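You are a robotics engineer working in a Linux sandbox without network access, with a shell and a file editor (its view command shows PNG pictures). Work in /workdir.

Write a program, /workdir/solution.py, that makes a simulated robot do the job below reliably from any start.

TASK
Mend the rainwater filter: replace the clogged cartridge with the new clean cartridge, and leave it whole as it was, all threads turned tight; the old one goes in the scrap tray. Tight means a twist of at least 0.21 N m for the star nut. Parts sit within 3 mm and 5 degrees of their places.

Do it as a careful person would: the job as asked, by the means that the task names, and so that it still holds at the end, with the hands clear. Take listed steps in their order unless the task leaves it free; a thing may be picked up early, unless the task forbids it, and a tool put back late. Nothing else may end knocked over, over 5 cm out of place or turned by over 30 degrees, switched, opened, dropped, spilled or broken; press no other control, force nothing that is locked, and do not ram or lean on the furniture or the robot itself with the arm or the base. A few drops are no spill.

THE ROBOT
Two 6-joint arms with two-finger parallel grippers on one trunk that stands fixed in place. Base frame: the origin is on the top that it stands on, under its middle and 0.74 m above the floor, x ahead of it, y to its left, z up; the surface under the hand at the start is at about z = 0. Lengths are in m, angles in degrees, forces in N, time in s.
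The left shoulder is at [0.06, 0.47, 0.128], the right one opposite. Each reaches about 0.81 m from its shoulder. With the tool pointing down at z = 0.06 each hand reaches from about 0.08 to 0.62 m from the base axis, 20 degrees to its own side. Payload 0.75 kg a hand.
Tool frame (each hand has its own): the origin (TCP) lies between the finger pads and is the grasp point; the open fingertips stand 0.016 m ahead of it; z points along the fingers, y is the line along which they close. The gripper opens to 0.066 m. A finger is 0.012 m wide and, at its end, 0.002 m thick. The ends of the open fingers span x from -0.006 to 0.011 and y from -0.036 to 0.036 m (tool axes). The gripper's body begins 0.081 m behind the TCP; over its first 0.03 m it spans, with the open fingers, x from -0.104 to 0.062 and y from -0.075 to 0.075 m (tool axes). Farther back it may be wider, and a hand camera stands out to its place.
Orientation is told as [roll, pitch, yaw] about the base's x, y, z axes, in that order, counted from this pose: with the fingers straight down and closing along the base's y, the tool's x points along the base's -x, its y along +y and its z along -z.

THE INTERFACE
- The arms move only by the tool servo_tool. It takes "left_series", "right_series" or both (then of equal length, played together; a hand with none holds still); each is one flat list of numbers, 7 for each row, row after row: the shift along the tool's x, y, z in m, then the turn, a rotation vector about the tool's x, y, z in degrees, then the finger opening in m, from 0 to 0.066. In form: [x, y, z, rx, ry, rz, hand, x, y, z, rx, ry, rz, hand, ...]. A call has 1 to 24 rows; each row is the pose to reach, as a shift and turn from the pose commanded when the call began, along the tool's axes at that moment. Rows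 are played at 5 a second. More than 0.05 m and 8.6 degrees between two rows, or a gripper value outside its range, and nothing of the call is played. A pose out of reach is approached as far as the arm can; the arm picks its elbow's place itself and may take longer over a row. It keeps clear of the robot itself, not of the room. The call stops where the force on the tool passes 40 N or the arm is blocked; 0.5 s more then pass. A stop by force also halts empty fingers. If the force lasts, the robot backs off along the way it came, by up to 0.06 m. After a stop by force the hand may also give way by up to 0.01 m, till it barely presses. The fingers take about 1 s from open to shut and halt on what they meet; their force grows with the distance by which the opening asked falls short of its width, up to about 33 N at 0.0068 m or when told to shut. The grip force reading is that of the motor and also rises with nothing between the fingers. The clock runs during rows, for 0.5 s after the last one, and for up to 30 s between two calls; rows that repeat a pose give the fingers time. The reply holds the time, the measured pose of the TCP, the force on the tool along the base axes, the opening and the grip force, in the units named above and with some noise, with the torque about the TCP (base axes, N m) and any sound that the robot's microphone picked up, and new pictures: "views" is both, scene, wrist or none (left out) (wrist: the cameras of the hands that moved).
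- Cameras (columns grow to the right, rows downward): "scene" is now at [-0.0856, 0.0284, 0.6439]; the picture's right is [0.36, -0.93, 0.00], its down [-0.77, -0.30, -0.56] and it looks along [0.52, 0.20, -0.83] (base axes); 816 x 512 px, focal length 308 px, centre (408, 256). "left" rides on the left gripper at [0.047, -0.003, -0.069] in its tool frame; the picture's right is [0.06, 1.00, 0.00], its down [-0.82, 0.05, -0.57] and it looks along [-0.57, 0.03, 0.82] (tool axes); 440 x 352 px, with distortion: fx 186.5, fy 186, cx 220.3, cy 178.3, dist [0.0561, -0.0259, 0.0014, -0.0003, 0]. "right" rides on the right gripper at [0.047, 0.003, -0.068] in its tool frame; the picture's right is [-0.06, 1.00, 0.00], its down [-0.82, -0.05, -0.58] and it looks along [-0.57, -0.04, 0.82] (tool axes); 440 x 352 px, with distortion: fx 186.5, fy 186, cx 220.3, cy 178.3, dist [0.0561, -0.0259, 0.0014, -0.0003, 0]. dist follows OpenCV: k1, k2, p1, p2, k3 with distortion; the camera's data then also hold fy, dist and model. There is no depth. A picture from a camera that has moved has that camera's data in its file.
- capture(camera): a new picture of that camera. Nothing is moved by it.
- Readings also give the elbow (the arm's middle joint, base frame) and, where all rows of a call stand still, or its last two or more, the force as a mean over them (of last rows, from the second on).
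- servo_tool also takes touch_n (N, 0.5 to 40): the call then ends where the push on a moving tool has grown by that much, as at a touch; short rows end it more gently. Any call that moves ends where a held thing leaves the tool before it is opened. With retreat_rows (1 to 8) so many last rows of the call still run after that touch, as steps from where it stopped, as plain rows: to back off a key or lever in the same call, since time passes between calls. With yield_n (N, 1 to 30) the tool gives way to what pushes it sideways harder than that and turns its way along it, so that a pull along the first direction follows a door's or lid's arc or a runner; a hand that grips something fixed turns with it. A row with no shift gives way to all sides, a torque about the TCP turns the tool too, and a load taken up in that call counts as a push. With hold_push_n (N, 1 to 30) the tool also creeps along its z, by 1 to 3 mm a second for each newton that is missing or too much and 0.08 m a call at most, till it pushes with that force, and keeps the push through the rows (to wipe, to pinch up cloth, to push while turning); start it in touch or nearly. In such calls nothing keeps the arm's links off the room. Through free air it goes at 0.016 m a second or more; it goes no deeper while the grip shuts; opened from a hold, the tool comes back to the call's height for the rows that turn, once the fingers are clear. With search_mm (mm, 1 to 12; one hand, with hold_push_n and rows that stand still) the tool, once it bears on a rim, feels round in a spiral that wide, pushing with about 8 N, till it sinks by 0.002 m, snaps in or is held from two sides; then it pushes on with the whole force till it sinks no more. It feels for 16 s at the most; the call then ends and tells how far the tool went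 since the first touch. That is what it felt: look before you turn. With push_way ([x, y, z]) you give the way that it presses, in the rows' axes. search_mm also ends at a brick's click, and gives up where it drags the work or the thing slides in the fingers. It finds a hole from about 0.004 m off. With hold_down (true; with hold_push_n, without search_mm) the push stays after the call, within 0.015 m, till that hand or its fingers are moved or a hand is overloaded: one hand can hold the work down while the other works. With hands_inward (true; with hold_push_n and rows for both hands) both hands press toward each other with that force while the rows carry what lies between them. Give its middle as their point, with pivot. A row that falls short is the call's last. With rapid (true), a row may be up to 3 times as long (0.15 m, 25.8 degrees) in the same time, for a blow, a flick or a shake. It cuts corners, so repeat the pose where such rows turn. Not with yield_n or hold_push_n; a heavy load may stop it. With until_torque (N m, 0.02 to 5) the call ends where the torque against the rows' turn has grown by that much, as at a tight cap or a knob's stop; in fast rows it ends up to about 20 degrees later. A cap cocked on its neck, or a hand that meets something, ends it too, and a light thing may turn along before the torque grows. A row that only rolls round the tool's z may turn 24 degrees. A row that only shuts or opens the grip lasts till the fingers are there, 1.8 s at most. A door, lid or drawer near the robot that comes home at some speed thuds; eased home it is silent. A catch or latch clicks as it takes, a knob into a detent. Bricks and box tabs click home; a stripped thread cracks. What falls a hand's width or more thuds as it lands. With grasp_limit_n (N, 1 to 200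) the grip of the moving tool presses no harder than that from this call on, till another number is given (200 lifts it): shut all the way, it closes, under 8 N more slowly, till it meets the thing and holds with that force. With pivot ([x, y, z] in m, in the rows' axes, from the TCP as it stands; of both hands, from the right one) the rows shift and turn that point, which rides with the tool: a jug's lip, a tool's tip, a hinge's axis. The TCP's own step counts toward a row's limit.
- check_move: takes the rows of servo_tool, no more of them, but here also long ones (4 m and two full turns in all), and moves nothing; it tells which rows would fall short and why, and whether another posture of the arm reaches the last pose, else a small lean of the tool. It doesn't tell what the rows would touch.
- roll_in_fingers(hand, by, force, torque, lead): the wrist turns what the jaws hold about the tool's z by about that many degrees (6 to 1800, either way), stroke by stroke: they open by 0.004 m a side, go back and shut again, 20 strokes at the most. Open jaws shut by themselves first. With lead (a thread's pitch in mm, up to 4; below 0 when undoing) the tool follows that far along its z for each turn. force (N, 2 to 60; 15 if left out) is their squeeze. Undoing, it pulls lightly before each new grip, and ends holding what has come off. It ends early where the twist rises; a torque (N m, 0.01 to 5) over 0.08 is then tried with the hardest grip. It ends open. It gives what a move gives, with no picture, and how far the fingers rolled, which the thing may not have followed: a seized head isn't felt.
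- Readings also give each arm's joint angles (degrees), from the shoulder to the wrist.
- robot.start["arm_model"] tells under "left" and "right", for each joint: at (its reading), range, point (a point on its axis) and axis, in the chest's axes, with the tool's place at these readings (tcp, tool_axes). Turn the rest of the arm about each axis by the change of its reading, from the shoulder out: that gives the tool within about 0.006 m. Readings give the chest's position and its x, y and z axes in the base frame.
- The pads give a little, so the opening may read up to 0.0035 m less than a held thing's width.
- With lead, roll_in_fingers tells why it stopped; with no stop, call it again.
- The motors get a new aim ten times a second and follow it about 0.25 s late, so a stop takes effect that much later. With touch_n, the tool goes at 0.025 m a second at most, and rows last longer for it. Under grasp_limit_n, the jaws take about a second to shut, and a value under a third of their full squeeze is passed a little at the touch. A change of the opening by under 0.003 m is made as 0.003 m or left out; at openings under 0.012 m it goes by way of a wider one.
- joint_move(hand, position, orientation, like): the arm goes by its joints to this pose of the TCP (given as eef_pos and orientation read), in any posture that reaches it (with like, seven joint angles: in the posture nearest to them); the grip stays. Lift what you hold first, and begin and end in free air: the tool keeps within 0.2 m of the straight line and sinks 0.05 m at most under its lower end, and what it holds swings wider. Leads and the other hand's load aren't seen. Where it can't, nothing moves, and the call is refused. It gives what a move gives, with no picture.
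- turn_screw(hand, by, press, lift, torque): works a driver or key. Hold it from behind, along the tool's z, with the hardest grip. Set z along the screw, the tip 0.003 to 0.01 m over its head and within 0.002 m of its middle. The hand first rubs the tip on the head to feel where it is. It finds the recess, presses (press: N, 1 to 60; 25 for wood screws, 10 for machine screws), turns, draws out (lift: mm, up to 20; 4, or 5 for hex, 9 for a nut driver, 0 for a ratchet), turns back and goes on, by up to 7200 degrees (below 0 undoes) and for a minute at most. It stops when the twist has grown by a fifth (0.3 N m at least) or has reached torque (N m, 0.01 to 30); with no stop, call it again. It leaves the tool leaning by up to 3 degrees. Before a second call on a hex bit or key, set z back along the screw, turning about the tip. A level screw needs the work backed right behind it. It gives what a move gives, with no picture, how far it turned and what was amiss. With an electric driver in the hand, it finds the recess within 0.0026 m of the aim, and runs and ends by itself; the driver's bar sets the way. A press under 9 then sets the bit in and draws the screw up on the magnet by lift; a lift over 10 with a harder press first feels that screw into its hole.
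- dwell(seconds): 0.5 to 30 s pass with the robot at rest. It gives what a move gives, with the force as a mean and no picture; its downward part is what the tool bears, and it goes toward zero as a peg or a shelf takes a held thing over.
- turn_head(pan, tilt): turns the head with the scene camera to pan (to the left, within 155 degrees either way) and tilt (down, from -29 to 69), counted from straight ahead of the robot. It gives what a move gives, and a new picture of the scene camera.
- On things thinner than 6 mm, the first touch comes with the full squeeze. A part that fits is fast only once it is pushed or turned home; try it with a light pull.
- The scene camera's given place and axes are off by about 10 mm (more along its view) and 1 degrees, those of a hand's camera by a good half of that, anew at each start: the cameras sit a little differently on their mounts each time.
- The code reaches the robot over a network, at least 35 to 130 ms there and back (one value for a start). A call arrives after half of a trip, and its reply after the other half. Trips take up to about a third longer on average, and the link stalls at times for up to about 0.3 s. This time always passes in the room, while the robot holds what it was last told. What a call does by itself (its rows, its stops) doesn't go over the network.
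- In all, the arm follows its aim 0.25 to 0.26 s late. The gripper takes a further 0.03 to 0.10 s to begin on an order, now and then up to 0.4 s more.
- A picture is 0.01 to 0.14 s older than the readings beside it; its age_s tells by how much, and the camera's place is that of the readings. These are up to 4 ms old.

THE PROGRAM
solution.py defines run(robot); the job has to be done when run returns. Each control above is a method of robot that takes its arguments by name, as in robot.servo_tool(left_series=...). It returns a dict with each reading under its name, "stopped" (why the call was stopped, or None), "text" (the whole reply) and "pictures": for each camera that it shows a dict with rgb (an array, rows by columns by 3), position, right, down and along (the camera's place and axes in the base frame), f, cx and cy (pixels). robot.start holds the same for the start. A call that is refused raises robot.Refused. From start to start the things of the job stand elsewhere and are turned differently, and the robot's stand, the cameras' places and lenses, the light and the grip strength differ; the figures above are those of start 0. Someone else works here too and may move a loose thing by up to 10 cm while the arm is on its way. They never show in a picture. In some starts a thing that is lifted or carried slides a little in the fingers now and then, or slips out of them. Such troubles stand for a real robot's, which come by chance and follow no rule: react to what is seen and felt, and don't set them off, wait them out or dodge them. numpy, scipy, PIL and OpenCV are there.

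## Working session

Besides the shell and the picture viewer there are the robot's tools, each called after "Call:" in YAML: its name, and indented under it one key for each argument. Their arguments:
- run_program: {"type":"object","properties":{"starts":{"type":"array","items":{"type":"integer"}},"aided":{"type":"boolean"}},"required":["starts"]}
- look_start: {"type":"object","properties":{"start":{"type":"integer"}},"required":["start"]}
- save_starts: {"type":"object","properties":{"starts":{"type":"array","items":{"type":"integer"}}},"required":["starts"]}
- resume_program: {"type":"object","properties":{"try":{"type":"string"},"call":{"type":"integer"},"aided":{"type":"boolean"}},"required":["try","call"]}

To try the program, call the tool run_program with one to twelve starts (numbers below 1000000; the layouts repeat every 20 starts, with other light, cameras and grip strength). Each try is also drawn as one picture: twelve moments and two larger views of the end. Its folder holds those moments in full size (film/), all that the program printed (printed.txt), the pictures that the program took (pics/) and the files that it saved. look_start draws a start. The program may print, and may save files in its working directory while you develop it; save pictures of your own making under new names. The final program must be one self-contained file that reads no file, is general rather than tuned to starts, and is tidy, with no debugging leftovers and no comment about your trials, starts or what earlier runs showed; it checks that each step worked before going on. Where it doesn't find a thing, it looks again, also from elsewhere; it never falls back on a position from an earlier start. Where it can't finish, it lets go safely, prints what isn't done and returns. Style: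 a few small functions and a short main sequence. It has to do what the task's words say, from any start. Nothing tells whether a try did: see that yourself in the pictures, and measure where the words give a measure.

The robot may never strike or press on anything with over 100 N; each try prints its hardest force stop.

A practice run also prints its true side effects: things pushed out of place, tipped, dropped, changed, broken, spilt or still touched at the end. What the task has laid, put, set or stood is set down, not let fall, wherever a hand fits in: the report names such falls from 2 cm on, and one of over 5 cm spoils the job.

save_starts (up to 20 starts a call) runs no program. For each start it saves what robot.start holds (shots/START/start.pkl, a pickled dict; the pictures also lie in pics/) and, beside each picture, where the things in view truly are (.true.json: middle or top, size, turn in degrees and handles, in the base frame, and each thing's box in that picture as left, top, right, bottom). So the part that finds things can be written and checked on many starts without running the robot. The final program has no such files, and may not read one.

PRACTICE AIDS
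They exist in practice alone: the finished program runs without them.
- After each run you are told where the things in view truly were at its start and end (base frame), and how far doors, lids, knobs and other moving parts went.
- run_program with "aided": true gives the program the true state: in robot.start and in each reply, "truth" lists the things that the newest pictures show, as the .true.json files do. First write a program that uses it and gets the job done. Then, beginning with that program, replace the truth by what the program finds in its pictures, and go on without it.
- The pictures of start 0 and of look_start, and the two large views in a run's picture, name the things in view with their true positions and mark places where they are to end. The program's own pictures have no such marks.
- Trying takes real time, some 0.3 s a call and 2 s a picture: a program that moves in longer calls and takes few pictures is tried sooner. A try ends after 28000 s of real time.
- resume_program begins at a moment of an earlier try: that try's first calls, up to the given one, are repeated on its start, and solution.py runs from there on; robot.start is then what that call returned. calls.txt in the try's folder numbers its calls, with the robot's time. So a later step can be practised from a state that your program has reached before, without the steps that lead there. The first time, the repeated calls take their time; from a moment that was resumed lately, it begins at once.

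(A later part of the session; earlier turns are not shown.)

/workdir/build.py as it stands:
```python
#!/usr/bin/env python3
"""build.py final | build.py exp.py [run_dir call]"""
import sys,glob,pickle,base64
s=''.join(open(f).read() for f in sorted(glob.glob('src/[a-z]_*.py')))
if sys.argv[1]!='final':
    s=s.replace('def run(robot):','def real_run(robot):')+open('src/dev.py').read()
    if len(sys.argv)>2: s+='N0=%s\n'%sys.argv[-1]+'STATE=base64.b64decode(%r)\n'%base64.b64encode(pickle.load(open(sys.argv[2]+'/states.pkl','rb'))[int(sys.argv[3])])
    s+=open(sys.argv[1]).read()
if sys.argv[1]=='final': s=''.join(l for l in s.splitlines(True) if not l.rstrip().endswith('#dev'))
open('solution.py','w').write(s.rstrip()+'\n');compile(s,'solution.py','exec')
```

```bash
        self.bare = ndimage.median_filter(view.on_grid("table", GRID)[0], 3) > 0.5
        known = np.zeros(self.bare.size, bool)
        for part in [*self.parts, self.stand]:
            back = inv(part.frame())
            for prism in part.prisms:
                known |= prism.crosses(apply(back, view.pose[:3, 3]), apply(back, GRID.reshape(-1, 3)), 1)
        known = ndimage.binary_dilation(known.reshape(self.bare.shape), iterations=2)
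        known |= norm(GRID - self.tray.pose[:3, 3], axis=2) < 0.09
        self.clutter = np.minimum(3 * CELL * ndimage.distance_transform_edt(~self.bare & ~known), 0.27)
        dbg_map(self, view)  #dev

    def heights(self, without):
        heights = self.clutter.copy()
        for part in {*self.parts, self.stand} - {without}:
            corners = apply(part.pose, part.corners)
            np.maximum.at(heights, cells(corners), corners[:, 2])
        return heights

    def crowding(self, tool, heights):
        """How near the hand comes to things; zero if it has room."""
        gaps = apply(tool, HAND)[:, None] - (GRID + heights[..., None] * UP)[heights > 0.01]
        gaps[..., 2] = gaps[..., 2].clip(min=0)
        return norm(np.maximum(0.04 - norm(gaps, axis=2).min(1), 0))

    def easiest(self, arm, tools, part):
        """Of these poses of the hand, the roomiest from which it can lift the part; or None."""
        heights = self.heights(part)
        tools = sorted(tools, key=lambda tool: self.crowding(tool, heights) + 0.005 * abs(arm.heading(tool)))
        return next((tool for tool in tools if arm.reaches(raised(tool, part.depth + CLEAR + 0.003))), None)

    def free_spot(self, arm, part):
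        """A pose for a part on the bare table, near the hand and well apart from everything."""
        room = CELL * ndimage.distance_transform_edt(self.bare & (self.heights(part) == 0)) - part.radius
        reach = norm((GRID - arm.shoulder)[..., :2], axis=2)
        score = np.minimum(room, 0.09) - 0.15 * norm((GRID - arm.pose[:3, 3])[..., :2], axis=2)
        score[(abs(reach - 0.34) > 0.13) | (GRID[..., 0] < 0.1)] = -1
        return pose_of(GRID.reshape(-1, 3)[score.argmax()] + UP * part.height, turn(UP * yaw_of(part.pose)))

    def floor(self, arm, goal):
        """How high the hand has to be over each cell for it and its load to clear everything."""
        body = np.vstack([HAND, apply(arm.hold, arm.held.corners)]) if arm.held else HAND
        body = np.vstack([body @ pose[:3, :3].T for pose in (arm.pose, goal)])
        away = CELL * norm(np.mgrid[-14:15, -14:15], axis=0)
        within = norm(body[:, :2], axis=1) + 0.015 > away[..., None]
        hang = np.where(within, CLEAR - body[:, 2], -1).max(2)
        return ndimage.grey_dilation(self.heights(arm.held), structure=hang)

    def travel(self, arm, goal):
        """Takes the hand through free air: up, across by way of one place, and down."""
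        floor, vias = self.floor(arm, goal), GRID[::2, ::2].reshape(-1, 3)
        start, end = arm.pose[:3, 3], goal[:3, 3]
        vias = np.vstack([(start + end) / 2, vias])
        shares = np.linspace(0, 1, 40)[:, None, None]
        first, second = (floor[cells(point + shares * (vias - point))].max(0) for point in (start, end))
        levels = np.array([np.maximum(first, start[2]), np.maximum(first, second), np.maximum(second, end[2])])
        levels[1] = np.maximum(levels[1], np.minimum(levels[0], levels[2]))
        legs = np.array([norm((vias - point)[:, :2], axis=1) for point in (start, end)])
        ceilings = [arm.ceiling(start, arm.pose), np.minimum(arm.ceiling(vias, arm.pose), arm.ceiling(vias, goal)),
                    arm.ceiling(end, goal)]
        cost = legs.sum(0) + levels.sum(0) + sum(30 * np.maximum(level - ceiling, 0)
                                                 for level, ceiling in zip(levels, ceilings))
        cost[norm((vias - arm.shoulder)[:, :2], axis=1) < 0.15] += 9
        best = (cost + 0.01 * (np.arange(len(vias)) > 0)).argmin()
        via = pose_of(vias[best], arm.between(goal, legs[0, best] / (legs[:, best].sum() + 1e-9))[:3, :3])
        dbg('travel', arm.side, start * 1000, vias[best, :2] * 1000, end * 1000, levels[:, best] * 1000, cost[best])  #dev
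        for pose in [*map(at_height, (arm.pose, via, goal), levels[:, best]), goal]:
            if norm(step_to(pose, arm.pose) * [1, 1, 1, 0.1, 0.1, 0.1]) > 0.005 and arm.move(pose):
                raise Mishap(f"the {arm.side} hand met something on its way")


E
cat > src/e_job.py <<'E'
# ---------------------------------------------------------------- finding things

def find_filter(bench):
    """Finds the filter in the head's picture and sets that camera right by it."""
    for pan in (0, 20, -20):
        view = bench.overview(pan)
        for foot in likely_filters(view):
            for _ in range(3):
                bench.put_filter(foot)
                match = match_landmarks(view, bench.parts, spread(12, 1.5), windows=(6, 4, 3, 2))
                foot = at_height(upright(match.motion() @ foot), 0)
            dbg('filter', match.share, match.count, bench.base.pose[:2, 3] * 1000, yaw_of(foot) / DEG, match.step * U)  #dev
            if match.share > 0.65:
                bench.head_error = inv(view.pose) @ inv(match.motion()) @ view.pose
                return
    raise Failed("the filter is not to be seen")


def other_views(bench, near):
    """Views from the head, turned this way and that, and then from the hands."""
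    for pan in (0, 20, -20):
        yield bench.overview(pan)
    for arm in sorted(bench.arms, key=lambda arm: apart(arm.rest, near)):
        way = (near[:3, 3] - arm.shoulder) * [1, 1, 0]
        above = arm.shoulder * [1, 1, 0] + way * np.clip(norm(way), 0.25, 0.44) / norm(way) + UP * 0.28
        for heading in (0, 100, -100):
            bench.travel(arm, arm.facing(above, heading * DEG))
            yield bench.look(arm)
        bench.travel(arm, arm.rest)


def spot_part(bench, view, part, reach):
    """The pose at which a view shows a loose part, or None."""
    if part is bench.tray:
        return seek_tray(view)
    known = bench.base.pose if part.pose is None else upright(part.pose)
    return seek_part(view, part, bench.parts, at_height(known, part.height), reach)


def find(bench, part):
    """Looks everywhere for a loose part."""
    for view in other_views(bench, bench.base.pose if part.pose is None else part.pose):
        pose = spot_part(bench, view, part, 0.45)
        if pose is not None:
            part.pose, part.fixed = pose, False
            dbg('found', part.name, pose[:3, 3] * 1000, tru(part.name))  #dev
            return
    raise Failed(f"the {part.name} is not to be seen")


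def survey(bench):
    """Notes which loose parts have been moved and where the table is bare."""
    view = bench.overview()
    for part in bench.parts:
        if part.frame()[2, 3] < 0.01 and not part.fixed:
            pose = spot_part(bench, view, part, 0.13)
            dbg('survey', part.name, None if pose is None else step_to(pose, part.pose) * U)  #dev
            if pose is not None and apart(pose, part.pose) > 0.02:
                part.pose = pose
    bench.map_table(view)


def calibrate(bench, arm, nut):
    """Learns where the hand's camera sits by the fingers, and where the hand is by the filter."""
    way = (arm.shoulder - nut.seat[:3, 3]) * [1, 1, 0]
    above = nut.seat[:3, 3] + way / norm(way) * 0.04 + UP * 0.085
    for heading in (0, 35, -35):
        bench.travel(arm, arm.facing(above, heading * DEG))
        shots = []
        for opening in (0.02, 0.04, OPEN):
            arm.set_grip(opening)
            picture = arm.picture()
            shots.append((View(picture, inv(arm.told) @ camera_pose(picture)), arm.opening))
        arm.mount = find_mount(shots)
        if arm.mount is not None:
            view = arm.view()
            match = seek_landmarks(view, bench.parts, arm.camera_doubt(), nut)
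            if match:
                arm.learn(view, match)
                break
    else:
        raise Failed(f"the {arm.side} hand's camera does not make out the filter")
    for heading in (60, -60):
        arm.move(arm.facing(above - UP * 0.02, heading * DEG))
        view = arm.view()
        match = seek_landmarks(view, bench.parts, arm.camera_doubt(), nut)
        dbg('calibrate', match and (match.share, match.count, match.step * U))  #dev
        if match:
            arm.learn(view, match)


def get_ready(bench):
    for arm in bench.arms:
        arm.move(at_height(arm.pose, 0.32))
        arm.move(arm.rest)
    find_filter(bench)
    for arm, nut in zip(bench.arms, bench.nuts):
        calibrate(bench, arm, nut)
        bench.travel(arm, arm.rest)
    find(bench, bench.tray)
    find(bench, bench.new)


def check_standing(bench, arm, part):
    """Measures a part that the hand is over; it may have been moved, or sit askew in the filter."""
    view = bench.look(arm)
    if part.frame()[2, 3] < 0.01:
        pose = seek_part(view, part, bench.parts, upright(part.pose), 0.13)
    else:
        tips = [turn([x, y, 0]) for x, y in np.array([(0, 0), (1, 0), (-1, 0), (0, 1), (0, -1)]) * 10 * DEG]
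        pose = best_match(bench, view, part, [part.pose @ pose_of(0, tip) for tip in tips], spread(3, 3))
    dbg('standing', part.name, None if pose is None else (step_to(pose, part.pose) * U, pose[:3, 3] * 1000), tru(part.name))  #dev
    if pose is None:
        raise Lost(f"the {part.name} is not where it was")
    part.pose = pose


def best_match(bench, view, part, guesses, doubt):
    """The pose that fits best near one of the guesses, the first if it fits well; or None."""
    found = []
    for guess in guesses:
        found.append(match_part([view], part, bench.parts, guess, doubt, windows=(8, 6, 4, 3, 2, 2)))
        if found[0].merit > 0.85:
            break
    best = max(found, key=lambda match: match.merit + 0.05 * (match is found[0]))
    dbg('merit', part.name, np.array([m.merit for m in found]), best.count)  #dev
    return best.pose if best.merit > 0.6 else None


def check_hold(bench, arm):
    """Measures how the held part lies in the fingers; it may have slid or tipped between them."""
    view, part = bench.look(arm), arm.held
    axes = np.kron(np.eye(2), arm.pose[:3, :3])
    doubt = axes @ spread([2, 0.7, 2], [0.7, 3, 2]) @ axes.T
    guesses = [raised(arm.pose @ pose_of(0, turn([0, tip * DEG, 0])) @ arm.hold, -slide)
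               for slide in (0, 0.008) for tip in (0, 10, -10, 20, -20)]
    pose = best_match(bench, view, part, guesses, doubt)
    dbg('hold', part.name, None if pose is None else (step_to(pose, part.pose) * U, step_to(pose, np.eye(4)) * U), tru(part.name))  #dev
    if pose is not None:
        part.pose, arm.hold = pose, inv(arm.pose) @ pose
    return pose is not None


# ---------------------------------------------------------------- handling parts

def places_for(part, goal):
    """The poses that a part may end in: the cover keeps its way round, the rest may be turned."""
    return [goal] if part.period == np.pi and goal is part.seat else part.spins(goal)


def choose_grip(bench, part, goal):
    """The arm and its hold on the part. The hand leans only if it would fall short upright."""
    arms = [bench.arms[bench.nuts.index(part)]] if part in bench.nuts else bench.arms
    for lean in (0, 12, 24)[:1 if part in bench.nuts else 3]:
        tool = pose_of(0, FINGERS_DOWN @ turn([0, -lean * DEG, 0]))
        for arm in sorted(arms, key=lambda arm: apart(arm.rest, part.pose)):
            taking = bench.easiest(arm, [pose @ tool for pose in part.spins(part.pose)], part)
            if taking is not None:
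                hold = inv(taking) @ part.pose
                if goal is None or bench.easiest(arm, [place @ inv(hold) for place in places_for(part, goal)],
                                                 part) is not None:
                    dbg('grip', part.name, arm.side, lean, arm.heading(taking) / DEG)  #dev
                    return arm, hold
    raise Failed(f"the {part.name} is out of reach")


def close_on(arm, part):
    arm.set_grip(0)
    if abs(arm.opening - part.width) > 0.005:
        raise Lost(f"the fingers missed the {part.name}")


def let_go(arm, part):
    arm.held = None
    arm.set_grip(min(part.width + 0.022, OPEN))
    arm.move(raised(arm.pose, 0.045), 0.01)


def lift(bench, arm, part):
    """Raises a gripped part clear of what it stood on."""
    arm.held, arm.hold, part.fixed = part, inv(arm.pose) @ part.pose, False
    check_hold(bench, arm)
    if arm.move(raised(arm.pose, part.depth + CLEAR if part.frame()[2, 3] > 0.01 else CLEAR), 0.005):
        raise Mishap(f"the {part.name} does not come free")
    check_hold(bench, arm)


def take(bench, part, goal=None):
    """Picks a part up, with an arm that can also bring it to the goal."""
    survey(bench)
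    if part in bench.nuts and apart(part.pose, part.seat) < 0.005:
        arm = unscrew(bench, part)
    else:
        for _ in range(4):
            planned, (arm, hold) = part.pose, choose_grip(bench, part, goal)
            for other in set(bench.arms) - {arm}:
                bench.retire(other)
            arm.grip = part.width + 0.024
            bench.travel(arm, raised(planned @ inv(hold), 0.045))
            check_standing(bench, arm, part)
            if apart(part.pose, planned) < 0.01 and abs(yaw_of(inv(planned) @ part.pose)) < 20 * DEG:
                break
        tool = part.pose @ inv(hold)
        arm.move(raised(tool, 0.008), 0.008, touch_n=15)
        arm.settle(raised(tool, 0.008), 0.0012)
        arm.move(tool, 0.004)
        close_on(arm, part)
    lift(bench, arm, part)
    return arm


def lower(arm, goal):
    """Lowers the held part toward a pose until something bears it."""
    for _ in range(6):
        before = arm.pose[2, 3]
        arm.move(raised(goal, -0.006) @ inv(arm.hold), 0.0025, touch_n=5)
        if arm.held.pose[2, 3] < goal[2, 3] + 0.0015 or arm.pose[2, 3] > before - 0.002:
            return


def carry_over(bench, arm, places, height):
    """Brings the held part over the easiest of these places, and tells which that is."""
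    tool = bench.easiest(arm, [place @ inv(arm.hold) for place in places], arm.held)
    if tool is None:
        raise Mishap(f"the {arm.held.name} lies too badly in the fingers")
    place = tool @ arm.hold
    bench.travel(arm, raised(tool, height))
    check_hold(bench, arm)
    return place


def set_down(bench, arm, place):
    """Stands the held part at the place that it hangs over."""
    part = arm.held
    arm.move(raised(place, 0.012) @ inv(arm.hold), 0.01, touch_n=12)
    check_hold(bench, arm)
    lower(arm, place)
    if part.pose[2, 3] > place[2, 3] + 0.012:
        raise Mishap(f"something is in the way of the {part.name}")
    part.pose = at_height(upright(part.pose), place[2, 3])
    let_go(arm, part)
    check_standing(bench, arm, part)


def park(bench, arm):
    spot = bench.free_spot(arm, arm.held)
    set_down(bench, arm, carry_over(bench, arm, arm.held.spins(spot), 0.03))


def take_off(bench, part):
    park(bench, take(bench, part))


def scrap(bench, part):
    """Stands a part in the middle of the tray, which may be moved meanwhile."""
    arm = take(bench, part, raised(bench.tray.pose, 0.004 + part.height))
    for _ in range(4):
        place = carry_over(bench, arm, part.spins(raised(bench.tray.pose, 0.004 + part.height)), 0.055)
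        view, floor = bench.look(arm), apply(place, np.c_[ring(0.05), np.full(72, -part.height)])
        back = inv(part.frame())
        floor = floor[~part.prisms[0].crosses(apply(back, view.pose[:3, 3]), apply(back, floor), 1)]
        yellow, shown = view.on_grid("yellow", floor[None])
        dbg('tray', yellow.sum(), shown.sum())  #dev
        if yellow.sum() > 0.7 * shown.sum():
            return set_down(bench, arm, place)
        find(bench, bench.tray)
    raise Mishap("the tray is not where it seemed")


def sits(part, pose, height):
    miss = step_to(part.pose, pose)
    return norm(miss[:2]) < 0.004 and abs(miss[2]) < height and norm(miss[3:5]) < 5 * DEG


def line_up(bench, arm, place):
    """Holds the part just over its close fit, straight above its place."""
    above = raised(place, arm.held.fit + 0.006)
    if not arm.reaches(above @ inv(arm.hold)):
        raise Mishap(f"the {arm.held.name} lies too badly in the fingers")
    arm.move(above @ inv(arm.hold), 0.004, touch_n=15)
    if not check_hold(bench, arm):
        raise Mishap(f"the {arm.held.name} is not to be seen in the fingers")
    arm.settle(above @ inv(arm.hold), 0.0007)


def put_in(bench, part):
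    """Seats a part in the filter, and lets go only when it is right down."""
    arm = take(bench, part, part.seat)
    place = carry_over(bench, arm, places_for(part, part.seat), part.depth + CLEAR)
    if arm.move(raised(place, part.depth + CLEAR - 0.005) @ inv(arm.hold)):
        raise Mishap(f"the {part.name} met something")
    for _ in range(5):
        line_up(bench, arm, place)
        lower(arm, place)
        if check_hold(bench, arm) and sits(part, place, 0.004):
            part.pose = place
            let_go(arm, part)
            check_standing(bench, arm, part)
            if not sits(part, place, 0.004):
                raise Mishap(f"the {part.name} sits askew")
            part.pose, part.fixed = at_height(upright(part.pose), place[2, 3]), True
            return
    raise Mishap(f"the {part.name} does not go in")


# ---------------------------------------------------------------- the nuts

PITCH = 0.00125
STROKE = 240 * DEG
TIGHT = 0.36


def grip_nut(arm, nut, heading):
    """Grips a nut on its stud across two flats, with the wrist rolled near this heading."""
    tools = [pose @ pose_of(0, FINGERS_DOWN) for pose in nut.spins(nut.pose)]
    tool = min(tools, key=lambda tool: abs(arm.heading(tool) - heading))
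    arm.roll(-arm.swing(tool))
    arm.settle(tool, 0.0012)
    close_on(arm, nut)


def turn_nut(arm, nut, angle, **options):
    before = arm.pose
    stopped = arm.roll(angle, **options)
    turned = arm.heading(before) - arm.heading(arm.pose)
    nut.pose = raised(spun(nut.pose, -turned), -turned * PITCH / (2 * np.pi))
    return stopped


def unscrew(bench, nut):
    """Undoes a nut stroke by stroke; ends with it loose in the fingers."""
    arm = bench.arms[bench.nuts.index(nut)]
    arm.grip = nut.width + 0.018
    bench.travel(arm, arm.facing(nut.pose[:3, 3] + UP * 0.04, -STROKE / 2))
    view, nut.fixed = bench.look(arm), False
    guesses = [spun(raised(nut.seat, rise), angle * DEG) for rise in (0, 0.007) for angle in (0, 20, 40)]
    pose = best_match(bench, view, nut, guesses, spread([1.5, 1.5, 2], [1, 1, 10]))
    if pose is None:
        raise Lost(f"the {nut.name} is not on its stud")
    nut.pose = pose_of([*nut.seat[:2, 3], max(pose[2, 3], nut.seat[2, 3])], upright(pose)[:3, :3])
    dbg('nut', step_to(pose, nut.seat) * U)  #dev
    arm.move(arm.facing(nut.pose[:3, 3] + UP * 0.006, arm.heading(arm.pose)), 0.008, touch_n=15)
    for _ in range(16):
        grip_nut(arm, nut, -STROKE / 2)
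        turn_nut(arm, nut, -STROKE)
        hold = inv(arm.pose) @ nut.pose
        if nut.pose[2, 3] > nut.seat[2, 3] + 0.0055 and arm.tug():
            nut.pose = arm.pose @ hold
            return arm
        arm.set_grip(nut.width + 0.016)
    raise Mishap(f"the {nut.name} does not come off")


def start_thread(bench, arm, nut):
    """Sets the held nut on its stud and turns it until it holds against a tug."""
    for _ in range(5):
        tool = arm.facing(nut.seat[:3, 3], STROKE / 2)
        place = pose_of(nut.seat[:3, 3], upright(tool @ arm.hold)[:3, :3])
        carry_over(bench, arm, [place], nut.depth + CLEAR)
        if tilt_of(pose_of(0, FINGERS_DOWN) @ arm.hold) > 4 * DEG or norm(arm.hold[:2, 3]) > 0.003:
            raise Mishap(f"the {nut.name} lies too badly in the fingers")
        line_up(bench, arm, place)
        lower(arm, raised(place, 0.007))
        check_hold(bench, arm)
        arm.roll(STROKE, until_torque=0.2)
        pose = nut.pose
        if not arm.tug():
            arm.held, nut.pose = None, pose_of(nut.seat[:3, 3] + UP * 0.007, upright(pose)[:3, :3])
            return
        arm.move(raised(arm.pose, 0.01))
    raise Mishap(f"the {nut.name} does not take the thread")


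def tighten(arm, nut, idle):
    """Turns on in small steps until the twist, less that of idle turning, is tight."""
    for _ in range(12):
        if arm.heading(arm.pose) < -155 * DEG:
            break
        turn_nut(arm, nut, 8 * DEG)
        dbg('twist', arm.twist(), idle, arm.heading(arm.pose) / DEG)  #dev
        if arm.twist() - idle > TIGHT:
            return True
    return False


def screw_on(bench, nut):
    arm = take(bench, nut, nut.seat)
    start_thread(bench, arm, nut)
    idle = [arm.twist()]
    for _ in range(18):
        arm.set_grip(nut.width + 0.016)
        nut.pose = at_height(nut.pose, max(nut.pose[2, 3], nut.seat[2, 3]))
        grip_nut(arm, nut, STROKE / 2)
        if not turn_nut(arm, nut, STROKE, until_torque=0.13):
            idle.append(arm.twist())
        elif tighten(arm, nut, np.clip(np.median(idle), 0, 0.15)):
            let_go(arm, nut)
            arm.move(arm.facing(arm.pose[:3, 3]))
            check_standing(bench, arm, nut)
            if not sits(nut, nut.seat, 0.003):
                raise Mishap(f"the {nut.name} is tight before it is down")
            nut.pose, nut.fixed = pose_of(nut.seat[:3, 3], upright(nut.pose)[:3, :3]), True
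            return
    raise Mishap(f"the {nut.name} does not come tight")


# ---------------------------------------------------------------- the job

def free_hands(bench, part):
    """After a mishap: sets down what is held and takes the hands out of the way."""
    for arm in bench.arms:
        if arm.held:
            if arm.held.frame()[2, 3] > 0.01 and apart(arm.held.pose, arm.held.seat) < 0.02:
                arm.move(raised(arm.held.seat, arm.held.depth + CLEAR) @ pose_of(0, arm.held.pose[:3, :3])
                         @ inv(arm.hold), 0.005)
            park(bench, arm)
        elif apart(arm.pose, arm.rest) > 0.03:
            let_go(arm, part)


def persist(bench, step, part):
    """Does one step, and after a mishap finds the part and tries again."""
    troubled = False
    for _ in range(8):
        try:
            if troubled:
                free_hands(bench, part)
                if isinstance(troubled, Lost):
                    find(bench, part)
            return step(bench, part)
        except Mishap as mishap:
            print(f"{mishap}; trying again")
            dbg('MISHAP', mishap, tru(part.name))  #dev
            troubled = mishap
    raise Failed(str(troubled))


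def run(robot):
    bench = Bench(robot)
    steps = [*((take_off, part) for part in (*bench.nuts, bench.cover, bench.strainer)), (scrap, bench.old),
             *((put_in, part) for part in (bench.new, bench.strainer, bench.cover)),
             *((screw_on, nut) for nut in bench.nuts)]
    try:
        get_ready(bench)
        while steps:
            checkpoint((bench, len(steps)))  #dev
            persist(bench, *steps[0])
            steps.pop(0)
        survey(bench)
        print("The filter is whole and tight; the clogged cartridge is in the scrap tray.")
    except (Failed, Mishap, robot.Refused) as trouble:
        print(f"Stopped: {trouble}. Not done:", "; ".join(f"{step.__name__} {part.name}" for step, part in steps))
        dbg('STOPPED', trouble)  #dev
E
python - <<'E'
s=open('/workdir/src/a_geometry.py').read()
s=s.replace('''class Failed(Exception):''','''class Lost(Mishap):
    """A part is no longer where it was believed to be."""


class Failed(Exception):''')
open('/workdir/src/a_geometry.py','w').write(s)
s=open('/workdir/src/c_arm.py').read()
s=s.replace('raise Mishap(f"the {lost.name} slipped','raise Lost(f"the {lost.name} slipped')
open('/workdir/src/c_arm.py','w').write(s)
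s=open('/workdir/src/d_bench.py').read()
s=s.replace('''            if apart(arm.pose, arm.rest) > 0.03:
                self.travel(arm, arm.rest)
        picture''','''            self.retire(arm)
        picture''').replace('''    def overview(''','''    def retire(self, arm):
        if apart(arm.pose, arm.rest) > 0.03:
            self.travel(arm, arm.rest)

    def overview(''')
open('/workdir/src/d_bench.py','w').write(s)
s=open('/workdir/src/dev.py').read()
s=s.replace('''def tru(*names): return [(t['name'], t.get('centre'), t['yaw'], t.get('tilt')) for t in REC.truth if any(n in t['name'] for n in names)]''',
'''def tru(*names): return [(t.get('centre'), t['yaw'], t.get('tilt')) for t in REC.truth if any(n.replace('left ', '').replace('right ', '') in t['name'] for n in names)]
def dbg_map(b, view):
    h = b.heights(None); im = np.dstack([h * 900, b.bare * 90, b.clutter * 900]).clip(0, 255).astype(np.uint8)[::-1, ::-1]
    im = cv2.resize(im, (816, 512), interpolation=0); cv2.imwrite(f'm{REC.n:04d}.jpg', np.hstack([overlay(view, b.parts, 1), im]))''')
s=s.replace("def shot(view, parts, tag=''): cv2.imwrite(f'o{REC.n:03d}{tag}.jpg', overlay(view, parts))","def shot(view, parts, tag=''): cv2.imwrite(f'o{REC.n:04d}{tag}.jpg', overlay(view, parts)); SHOTS.append((REC.n, view.pose, [(p.name, p.pose, p.fixed) for p in parts]))")
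s=s.replace("        pickle.dump(STATES,","        pickle.dump(SHOTS, open('shots.pkl', 'wb'))\n        pickle.dump(STATES,")
s=s.replace("        o = seen_outline(view, p, parts)\n","        o = seen_outline(view, p, parts)\n        if not len(o): continue\n")
s=s.replace("dbg('  >', k, o['stopped'], ex)","dbg('  >', k, [e[:110] for e in ex] or o['stopped'])")
open('/workdir/src/dev.py','w').write(s)
E
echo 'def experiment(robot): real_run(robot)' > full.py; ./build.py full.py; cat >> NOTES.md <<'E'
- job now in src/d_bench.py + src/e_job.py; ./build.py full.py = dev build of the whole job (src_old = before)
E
cat > t12.py <<'E'
from dims import *
import json
S.dbg=lambda *a:print('   ',*a)
S.dbg_map=lambda *a:0
class R:
    def __init__(s,st):s.start=st
for s in range(20):
    st=pickle.load(open(f'shots/{s}/start.pkl','rb'))
    p=st['pictures']['scene'];b=Bench(R(st));b.overview=lambda pan=0:View(p,camera_pose(p)@b.head_error)
    T={t['name']:t for t in json.load(open(f'shots/{s}/pics/000_scene.true.json'))['things']}
    try:find_filter(b)
    except Failed:print(s,'FAILED');continue
    v=b.overview();e=b.base.pose[:2,3]-T['filter cover']['centre'][:2];o=[e*1000]
    for part in (b.tray,b.new):
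        part.pose=spot_part(b,v,part,.45)
        o.append(None if part.pose is None else (part.pose[:2,3]-e-T[part.name]['centre'][:2])*1000 if part.name in T else part.pose[:2,3])
    print(s,*o)
    if b.tray.pose is None:continue
    b.map_table(v);S.dbg=lambda *a:print('      ',*a,end=';')
    b.nuts[0].pose=b.nuts[1].pose=None
    for part,goal in((b.cover,None),(b.strainer,None),(b.old,raised(b.tray.pose,.083)),(b.new,b.new.seat)):
        try:choose_grip(b,part,goal)
        except Failed as f:print(f)
        part.pose=None
    print()
E
python t12.py
```

```text
    filter 0.944954128440367 327 [271.66  41.31] -0.034733373609985324 [-2.16 -5.52 -0.31  0.49 -0.19 -0.01]
0 [ 1.66 11.31] [-2.02  1.89] [-0.67 -0.45]
       grip cover left 0 63.701735994757634;       grip strainer left 0 -11.298264005242409;       grip clogged cartridge left 0 18.70173599475761;       grip clean cartridge right 0 14.540527631107093;
       filter 0.9470198675496688 302 [225.01 -26.41] 0.8482103691855507 [  4.51   0.89 -19.29  -0.07   0.37  -0.01];1 [ 5.01 -6.41] [-3.45  1.25] [ 2.9  -1.48]
       grip cover right 0 -68.74733689322186;       grip strainer right 0 -23.74733689322186;       grip clogged cartridge left 0 27.503520136907277;       grip clean cartridge right 0 6.03113796466203;
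       filter 0.34513274336283184 339 [393.92 -94.32] -18.622376724738043 [  5.72 -12.1    8.16  -0.43   1.15   1.9 ];       filter 0.946875 320 [268.79  77.07] 1.745078375711058 [-2.93 12.58 -2.17 -1.14 -0.26  0.01];2 [-1.21 -2.93] [-7.86  1.55] [5.89 1.62]
       grip cover left 0 63.75347593521776;       grip strainer left 0 3.753475935217724;       grip clogged cartridge left 0 18.753475935217732;       grip clean cartridge right 12 -3.6386313702651982;
       filter 0.9256756756756757 296 [174.55 -67.82] -0.36283254341706295 [ 0.02 -3.3   8.08  0.31  0.   -0.01];3 [4.55 2.18] [ 1.83 -1.4 ] [-1.35 -0.15]
       grip cover right 0 -74.42846648313204;       grip strainer right 0 -29.428466483132024;       grip clogged cartridge left 0 32.624409412263;       grip clean cartridge right 0 10.121821765059815;
       filter 0.9548387096774194 310 [268.79 -24.91] 0.38785784911990717 [-2.86  8.85 -4.34 -0.79 -0.26 -0.  ];4 [-1.21 -4.91] [-2.44  1.3 ] [ 1.27 -0.32]
       grip cover right 0 -64.46257842501971;       grip strainer right 0 25.53742157498026;       grip clogged cartridge left 0 22.53143248614039;       grip clean cartridge right 0 21.586769874936476;
       filter 0.9347079037800687 291 [169.14 -11.28] 0.10860574995212728 [ -0.9  -10.42  -6.24   0.95  -0.08   0.  ];5 [-0.86  8.72] [1.44 0.53] [ 0.   -0.18]
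       grip cover right 0 -76.51240562142894;       grip strainer right 0 13.487594378571046;       grip clogged cartridge left 0 32.35009117304322;       grip clean cartridge right 0 -2.187481940394175;
       filter 0.9652777777777778 288 [162.27 -76.53] 0.10061064209308489 [ 5.61  9.32 -1.68 -0.84  0.51  0.  ];6 [-7.73 -6.53] [0.13 0.17] [0.42 0.36]
       grip cover right 0 -75.33592437430107;       grip strainer right 0 14.66407562569893;       grip clogged cartridge left 12 34.51489843236014;       grip clean cartridge right 0 -15.400937746456208;
       filter 0.9602446483180428 327 [338.62 -78.75] 0.26533600506930083 [ -7.64   8.23 -18.09  -0.73  -0.68  -0.  ];7 [18.62 -8.75] [-0.89  0.51] [1.33 0.3 ]
       grip cover right 0 -54.244963138947256;       grip strainer right 0 20.755036861052737;       grip clogged cartridge left 24 18.35937653766328;       grip clean cartridge right 0 -1.129167534669633;
       filter 0.7024539877300614 326 [335.88 -69.3 ] -0.9723763357572226 [ -2.49  -2.62 -17.2   -0.12  -0.38   0.49];8 [15.88  0.7 ] [-6.08  2.2 ] [-8.41  1.22]
       grip cover right 0 -56.89555684588277;       grip strainer right 0 3.104443154117234;       grip clogged cartridge left 24 16.46247540254839;       grip clean cartridge right 0 3.3735171064910086;
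       filter 0.3372093023255814 344 [ 330.93 -274.39] -25.83024331015103 [ 11.62 -15.89   9.92   0.39   1.84   1.46];       filter 0.9393939393939394 297 [178.38 -61.53] 0.28885700916636103 [-4.53 -3.68 -1.09  0.34 -0.42 -0.01];9 [8.38 8.47] [0.08 0.23] [ 0.77 -0.  ]
       grip cover right 0 -73.51576959550759;       grip strainer right 0 1.484230404492403;       grip clogged cartridge left 0 47.74317635818315;       grip clean cartridge right 0 -2.670758523049272;
       filter 0.3439306358381503 346 [ 366.22 -160.49] -26.00501241363493 [  0.34 -20.73   3.53   1.22   0.52   1.08];       filter 0.9531772575250836 299 [216.52 -12.64] 1.2090429518606483 [-2.24 -6.41  8.05  0.59 -0.2  -0.01];10 [-3.48  7.36] [-6.57  1.39] [3.29 0.46]
       grip cover right 0 -69.88280587223304;       grip strainer right 0 5.117194127766938;       grip clogged cartridge left 0 28.257410998669755;       grip clean cartridge right 0 7.291108827026336;
       filter 0.946875 320 [280.41  92.98] 0.1936277826454268 [-6.29 -2.61  7.54  0.24 -0.57 -0.  ];11 [10.41 12.98] [-0.26 -1.  ] [ 0.12 -0.62]
       grip cover left 0 59.871792692592706;       grip strainer left 0 -0.12820730740732866;       grip clogged cartridge left 0 14.871792692592704;       grip clean cartridge right 24 -7.452780674983975;
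       filter 0.2603550295857988 338 [378.58 -98.88] -13.809353441134569 [-5.63  8.73 -7.01 -1.2  -0.39  0.57];       filter 0.9266666666666666 300 [266.04  78.94] -0.19588837815650684 [-2.87  1.37 -3.45 -0.12 -0.25  0.01];12 [-3.96 -1.06] [ 2.84 -0.68] [-1.26 -0.32]
       grip cover left 0 62.018322400972515;       grip strainer left 0 2.0183224009724854;       grip clogged cartridge left 0 17.01832240097252;       grip clean cartridge right 12 -1.3902726525806848;
       filter 0.9423728813559322 295 [220.28  41.51] -0.3633102217200941 [ -2.72 -11.24  -1.5    0.99  -0.24   0.  ];13 [ 0.28 11.51] [1.39 1.13] [-2.74 -0.7 ]
       grip cover left 0 69.14759096774215;       grip strainer left 0 -5.8524090322578735;       grip clogged cartridge left 0 24.147590967742143;       grip clean cartridge right 0 2.594747551659254;
       filter 0.2767857142857143 336 [ 351.84 -305.6 ] -26.73113368702368 [  3.43 -12.09  -4.63   0.63  -0.43   0.13];       filter 0.9528619528619529 297 [202.21 -59.95] -0.34883152763279557 [ 0.75  2.28 14.72 -0.21  0.07  0.  ];14 [-17.79  10.05] [ 2.72 -0.01] [-2.02  0.23]
       grip cover right 0 -71.22114327517656;       grip strainer right 0 3.7788567248234504;       grip clogged cartridge left 0 29.610434330073563;       grip clean cartridge right 0 6.730120434860173;
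       filter 0.3519061583577713 341 [ 412.8  -149.22] -25.716370060778935 [ 1.39 -4.04 -2.51  0.3  -0.23  0.06];       filter 0.9602446483180428 327 [271.9  -11.69] 0.09875491844551833 [-10.36  -0.06  -1.79   0.01  -0.94  -0.  ];15 [1.9  8.31] [-0.57  1.46] [-0.07 -0.26]
       grip cover right 0 -65.09384922984034;       grip strainer right 0 9.90615077015965;       grip clogged cartridge left 0 21.368654591303958;       grip clean cartridge right 0 7.044318271195053;
       filter 0.3668639053254438 338 [ 294.36 -179.03] -24.570656010156082 [-2.83  1.09 -1.64 -1.4   0.48  1.99];       filter 0.9094076655052264 287 [161.65 -10.53] 1.1186360417714447 [ 5.69 -0.76 -3.87  0.07  0.52  0.  ];16 [-8.35  9.47] [-4.76  1.33] [ 4.59 -0.97]
       grip cover right 0 -76.38749531198717;       grip strainer right 0 -1.3874953119871818;       grip clogged cartridge left 0 49.1697312088684;       grip clean cartridge right 0 -5.898939782015236;
       filter 0.4147058823529412 340 [ 351.47 -167.11] -27.826105962048512 [ 2.06 -2.46 22.88  0.51  1.58  0.8 ];       filter 0.9264214046822743 299 [229.24  -9.46] 0.007673867998508935 [  1.44 -11.11  -7.52   1.     0.14  -0.01];17 [ 9.24 10.54] [-1.32  0.38] [-0.8   0.18]
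       grip cover right 0 -69.7917104774491;       grip strainer right 0 5.208289522550895;       grip clogged cartridge left 0 25.608744416891234;       grip clean cartridge right 0 3.1001048601162977;
       filter 0.9379310344827586 290 [161.55 -24.47] 0.4624864515498427 [ 8.28  2.36 15.73 -0.22  0.75  0.01];18 [-8.45 -4.47] [-2.2   1.31] [1.39 0.8 ]
       grip cover right 0 -76.6870445573403;       grip strainer right 0 13.312955442659694;       grip clogged cartridge left 0 33.84237076854385;       grip clean cartridge right 0 3.796926044252788;
       filter 0.28106508875739644 338 [ 299.41 -181.41] -35.452108012677215 [ 10.   -19.16   0.05   2.09   0.45  -0.47];       filter 0.9158249158249159 297 [159.26 -76.58] -0.5917622443309394 [-0.5  -2.24 17.27  0.2  -0.05  0.  ];19 [-10.74  -6.58] [0.06 0.17] [-2.34  0.26]
       grip cover right 0 -76.42155624302144;       grip strainer right 0 13.57844375697855;       grip clogged cartridge left 12 34.12235380376144;       grip clean cartridge right 0 -0.4165712863106856;
```

```bash
cd /workdir && sed -i 's/spread(12, 1.5), windows=(6, 4, 3, 2))/spread(12, 1.5), windows=(9, 7, 5, 4, 3, 2, 2))/' src/e_job.py && ./build.py full.py && python t12.py | grep -o 'filter 0.[6-9][0-9]\|FAILED' | tr '\n' ' '
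```

```text
filter 0.93 filter 0.95 filter 0.95 filter 0.91 filter 0.95 filter 0.93 filter 0.96 filter 0.95 filter 0.96 filter 0.93 filter 0.94 filter 0.94 filter 0.93 filter 0.94 filter 0.95 filter 0.96 filter 0.91 filter 0.92 filter 0.93 filter 0.91 
```

Call:
run_program:
  starts: [1,5,7,11]
  aided: true

```text
start 1: the program ran to its end; ended at 414 s after 234 calls; force stops 0; side effects: filter lid is still touched; picture: runs/012_start1/film.png
truly, at the start (base frame, m): clean cartridge middle [0.161, -0.222, 0.039], turned -77.0 degrees; filter cover middle [0.22, -0.02, 0.095], turned -90.0 degrees; star nut middle [0.22, 0.062, 0.143], turned -90.0 degrees; star nut middle [0.22, -0.102, 0.143], turned -90.0 degrees; scrap top [0.267, 0.209, 0.004], turned -64.0 degrees; leaflet middle [0.424, -0.306, 0.133], turned -81.0 degrees; scrap tray middle [0.267, 0.209, 0.018], turned -64.0 degrees
truly, at the end (base frame, m): clean cartridge middle [0.161, -0.222, 0.039], turned -77.0 degrees; leaf strainer middle [0.22, -0.02, 0.076], turned -90.0 degrees; filter cover middle [0.199, -0.041, 0.272], turned -72.0 degrees; star nut middle [0.094, 0.157, 0.019], turned -35.0 degrees; star nut middle [0.241, -0.38, 0.019], turned -99.0 degrees; scrap top [0.267, 0.209, 0.004], turned -64.0 degrees; scrap tray middle [0.267, 0.209, 0.018], turned -64.0 degrees; leaflet middle [0.424, -0.306, 0.133], turned -81.0 degrees
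Stopped: row 1 steps farther than a row can; nothing moved. Not done: take_off cover; take_off strainer; scrap clogged cartridge; put_in clean cartridge; put_in strainer; put_in cover; screw_on left nut; screw_on right nut

start 5: the program ran to its end; ended at 605 s after 359 calls; force stops 0; side effects: none; picture: runs/012_start5/film.png
truly, at the start (base frame, m): clean cartridge middle [0.04, -0.107, 0.039], turned 143.0 degrees; filter cover middle [0.17, -0.02, 0.095], turned -90.0 degrees; star nut middle [0.17, 0.062, 0.143], turned -90.0 degrees; star nut middle [0.17, -0.102, 0.143], turned -90.0 degrees; scrap top [0.159, 0.232, 0.004], turned -116.0 degrees; scrap tray middle [0.159, 0.232, 0.018], turned -116.0 degrees; leaflet middle [0.335, -0.387, 0.133], turned -75.0 degrees
truly, at the end (base frame, m): clean cartridge middle [0.04, -0.107, 0.039], turned 143.0 degrees; leaf strainer middle [0.316, -0.102, 0.04], turned -107.0 degrees; filter cover middle [0.135, -0.198, 0.049], turned 89.0 degrees; star nut middle [0.35, 0.162, 0.019], turned 28.0 degrees; star nut middle [0.097, -0.268, 0.019], turned 21.0 degrees; clogged cartridge middle [0.232, 0.405, 0.028], turned -110.0 degrees; scrap top [0.159, 0.232, 0.004], turned -116.0 degrees; leaflet middle [0.32, -0.413, 0.133], turned -72.0 degrees; scrap tray middle [0.159, 0.232, 0.018], turned -116.0 degrees
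the tray is not where it seemed; trying again
the tray is not where it seemed; trying again
the clogged cartridge slipped out of the fingers; trying again
Stopped: the clogged cartridge is not to be seen. Not done: scrap clogged cartridge; put_in clean cartridge; put_in strainer; put_in cover; screw_on left nut; screw_on right nut

start 7: the program ran to its end; ended at 663 s after 398 calls; force stops 0; side effects: none; picture: runs/012_start7/film.png
truly, at the start (base frame, m): clean cartridge middle [0.336, -0.282, 0.039], turned -78.0 degrees; filter cover middle [0.32, -0.07, 0.095], turned -90.0 degrees; star nut middle [0.32, 0.012, 0.143], turned -90.0 degrees; star nut middle [0.32, -0.152, 0.143], turned -90.0 degrees; scrap top [0.382, 0.201, 0.004], turned -125.0 degrees; leaflet middle [0.546, -0.372, 0.133], turned -81.0 degrees; scrap tray middle [0.382, 0.201, 0.018], turned -125.0 degrees
truly, at the end (base frame, m): filter cover middle [0.32, -0.069, 0.095], turned -90.0 degrees; star nut middle [0.253, -0.028, 0.015], turned 138.0 degrees; star nut middle [0.199, -0.267, 0.019], turned 24.0 degrees; clogged cartridge middle [0.385, 0.202, 0.043], turned -80.0 degrees; scrap top [0.383, 0.203, 0.004], turned -125.0 degrees; leaflet middle [0.546, -0.372, 0.133], turned -81.0 degrees; scrap tray middle [0.383, 0.203, 0.018], turned -125.0 degrees
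the fingers missed the left nut; trying again
Stopped: the left nut is out of reach. Not done: screw_on left nut; screw_on right nut

start 11: the program ran to its end; ended at 1037 s after 637 calls; force stops 0; side effects: none; picture: runs/012_start11/film.png
truly, at the start (base frame, m): clean cartridge middle [0.282, -0.194, 0.039], turned 179.0 degrees; filter cover middle [0.27, 0.08, 0.095], turned -90.0 degrees; star nut middle [0.27, 0.162, 0.143], turned -90.0 degrees; star nut middle [0.27, -0.002, 0.143], turned -90.0 degrees; scrap top [0.349, 0.353, 0.004], turned -101.0 degrees; leaflet middle [0.513, -0.12, 0.133], turned -90.0 degrees; scrap tray middle [0.349, 0.353, 0.018], turned -101.0 degrees
truly, at the end (base frame, m): filter cover middle [0.269, 0.08, 0.095], turned -91.0 degrees; star nut middle [0.27, 0.162, 0.143], turned -101.0 degrees; star nut middle [0.27, -0.002, 0.144], turned 14.0 degrees; clogged cartridge middle [0.356, 0.354, 0.043], turned -86.0 degrees; scrap top [0.349, 0.353, 0.004], turned -101.0 degrees; scrap tray middle [0.349, 0.353, 0.018], turned -101.0 degrees
the clean cartridge is not to be seen in the fingers; trying again
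The filter is whole and tight; the clogged cartridge is in the scrap tray.
```

```bash
cd /workdir; ls runs | tail -4; for r in $(ls runs | tail -4); do echo == $r; grep 'MISHAP\|STOPPED\|checkpoint\|Error' runs/$r/dbg.txt | cut -c1-170 | tr '\n' ' '; done
```

```text
012_start1
012_start11
012_start5
012_start7
== 012_start1
[39 57.5] checkpoint [127 222.0] checkpoint [216 385.0] checkpoint [234 414.1] STOPPED row 1 steps farther than a row can; nothing moved == 012_start11
[38 57.6] checkpoint [114 207.3] checkpoint [192 351.7] checkpoint [214 384.8] checkpoint [237 418.5] checkpoint [262 454.1] checkpoint [322 530.3] MISHAP the clean cartridge is not to be seen in the fingers [([0.27, 0.08, 0.084], -179.0, 1)] [366 589.9] checkpoint [395 634.6] checkpoint [422 674.4] checkpoint [506 832.3] checkpoint == 012_start5
[37 56.7] checkpoint [111 198.3] checkpoint [188 338.5] checkpoint [212 376.5] checkpoint [236 416.8] checkpoint [279 479.6] MISHAP the tray is not where it seemed [([0.22, 0.421, 0.275], -59.0, 1)] [328 545.7] MISHAP the tray is not where it seemed [([0.22, 0.421, 0.277], -61.0, 1)] [329 548.4] MISHAP the clogged cartridge slipped out of the fingers [([0.232, 0.405, 0.028], -110.0, 90)] [359 605.1] STOPPED the clogged cartridge is not to be seen == 012_start7
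[38 56.0] checkpoint [118 204.4] checkpoint [199 354.4] checkpoint [222 390.6] checkpoint [247 430.7] checkpoint [271 467.3] checkpoint [297 503.4] checkpoint [326 547.2] checkpoint [353 587.7] checkpoint [391 650.1] MISHAP the fingers missed the left nut [([0.253, -0.028, 0.015], 138.0, 90), ([0.199, -0.267, 0.019], 24.0, 0)] [398 662.9] STOPPED the left nut is out of reach 
```

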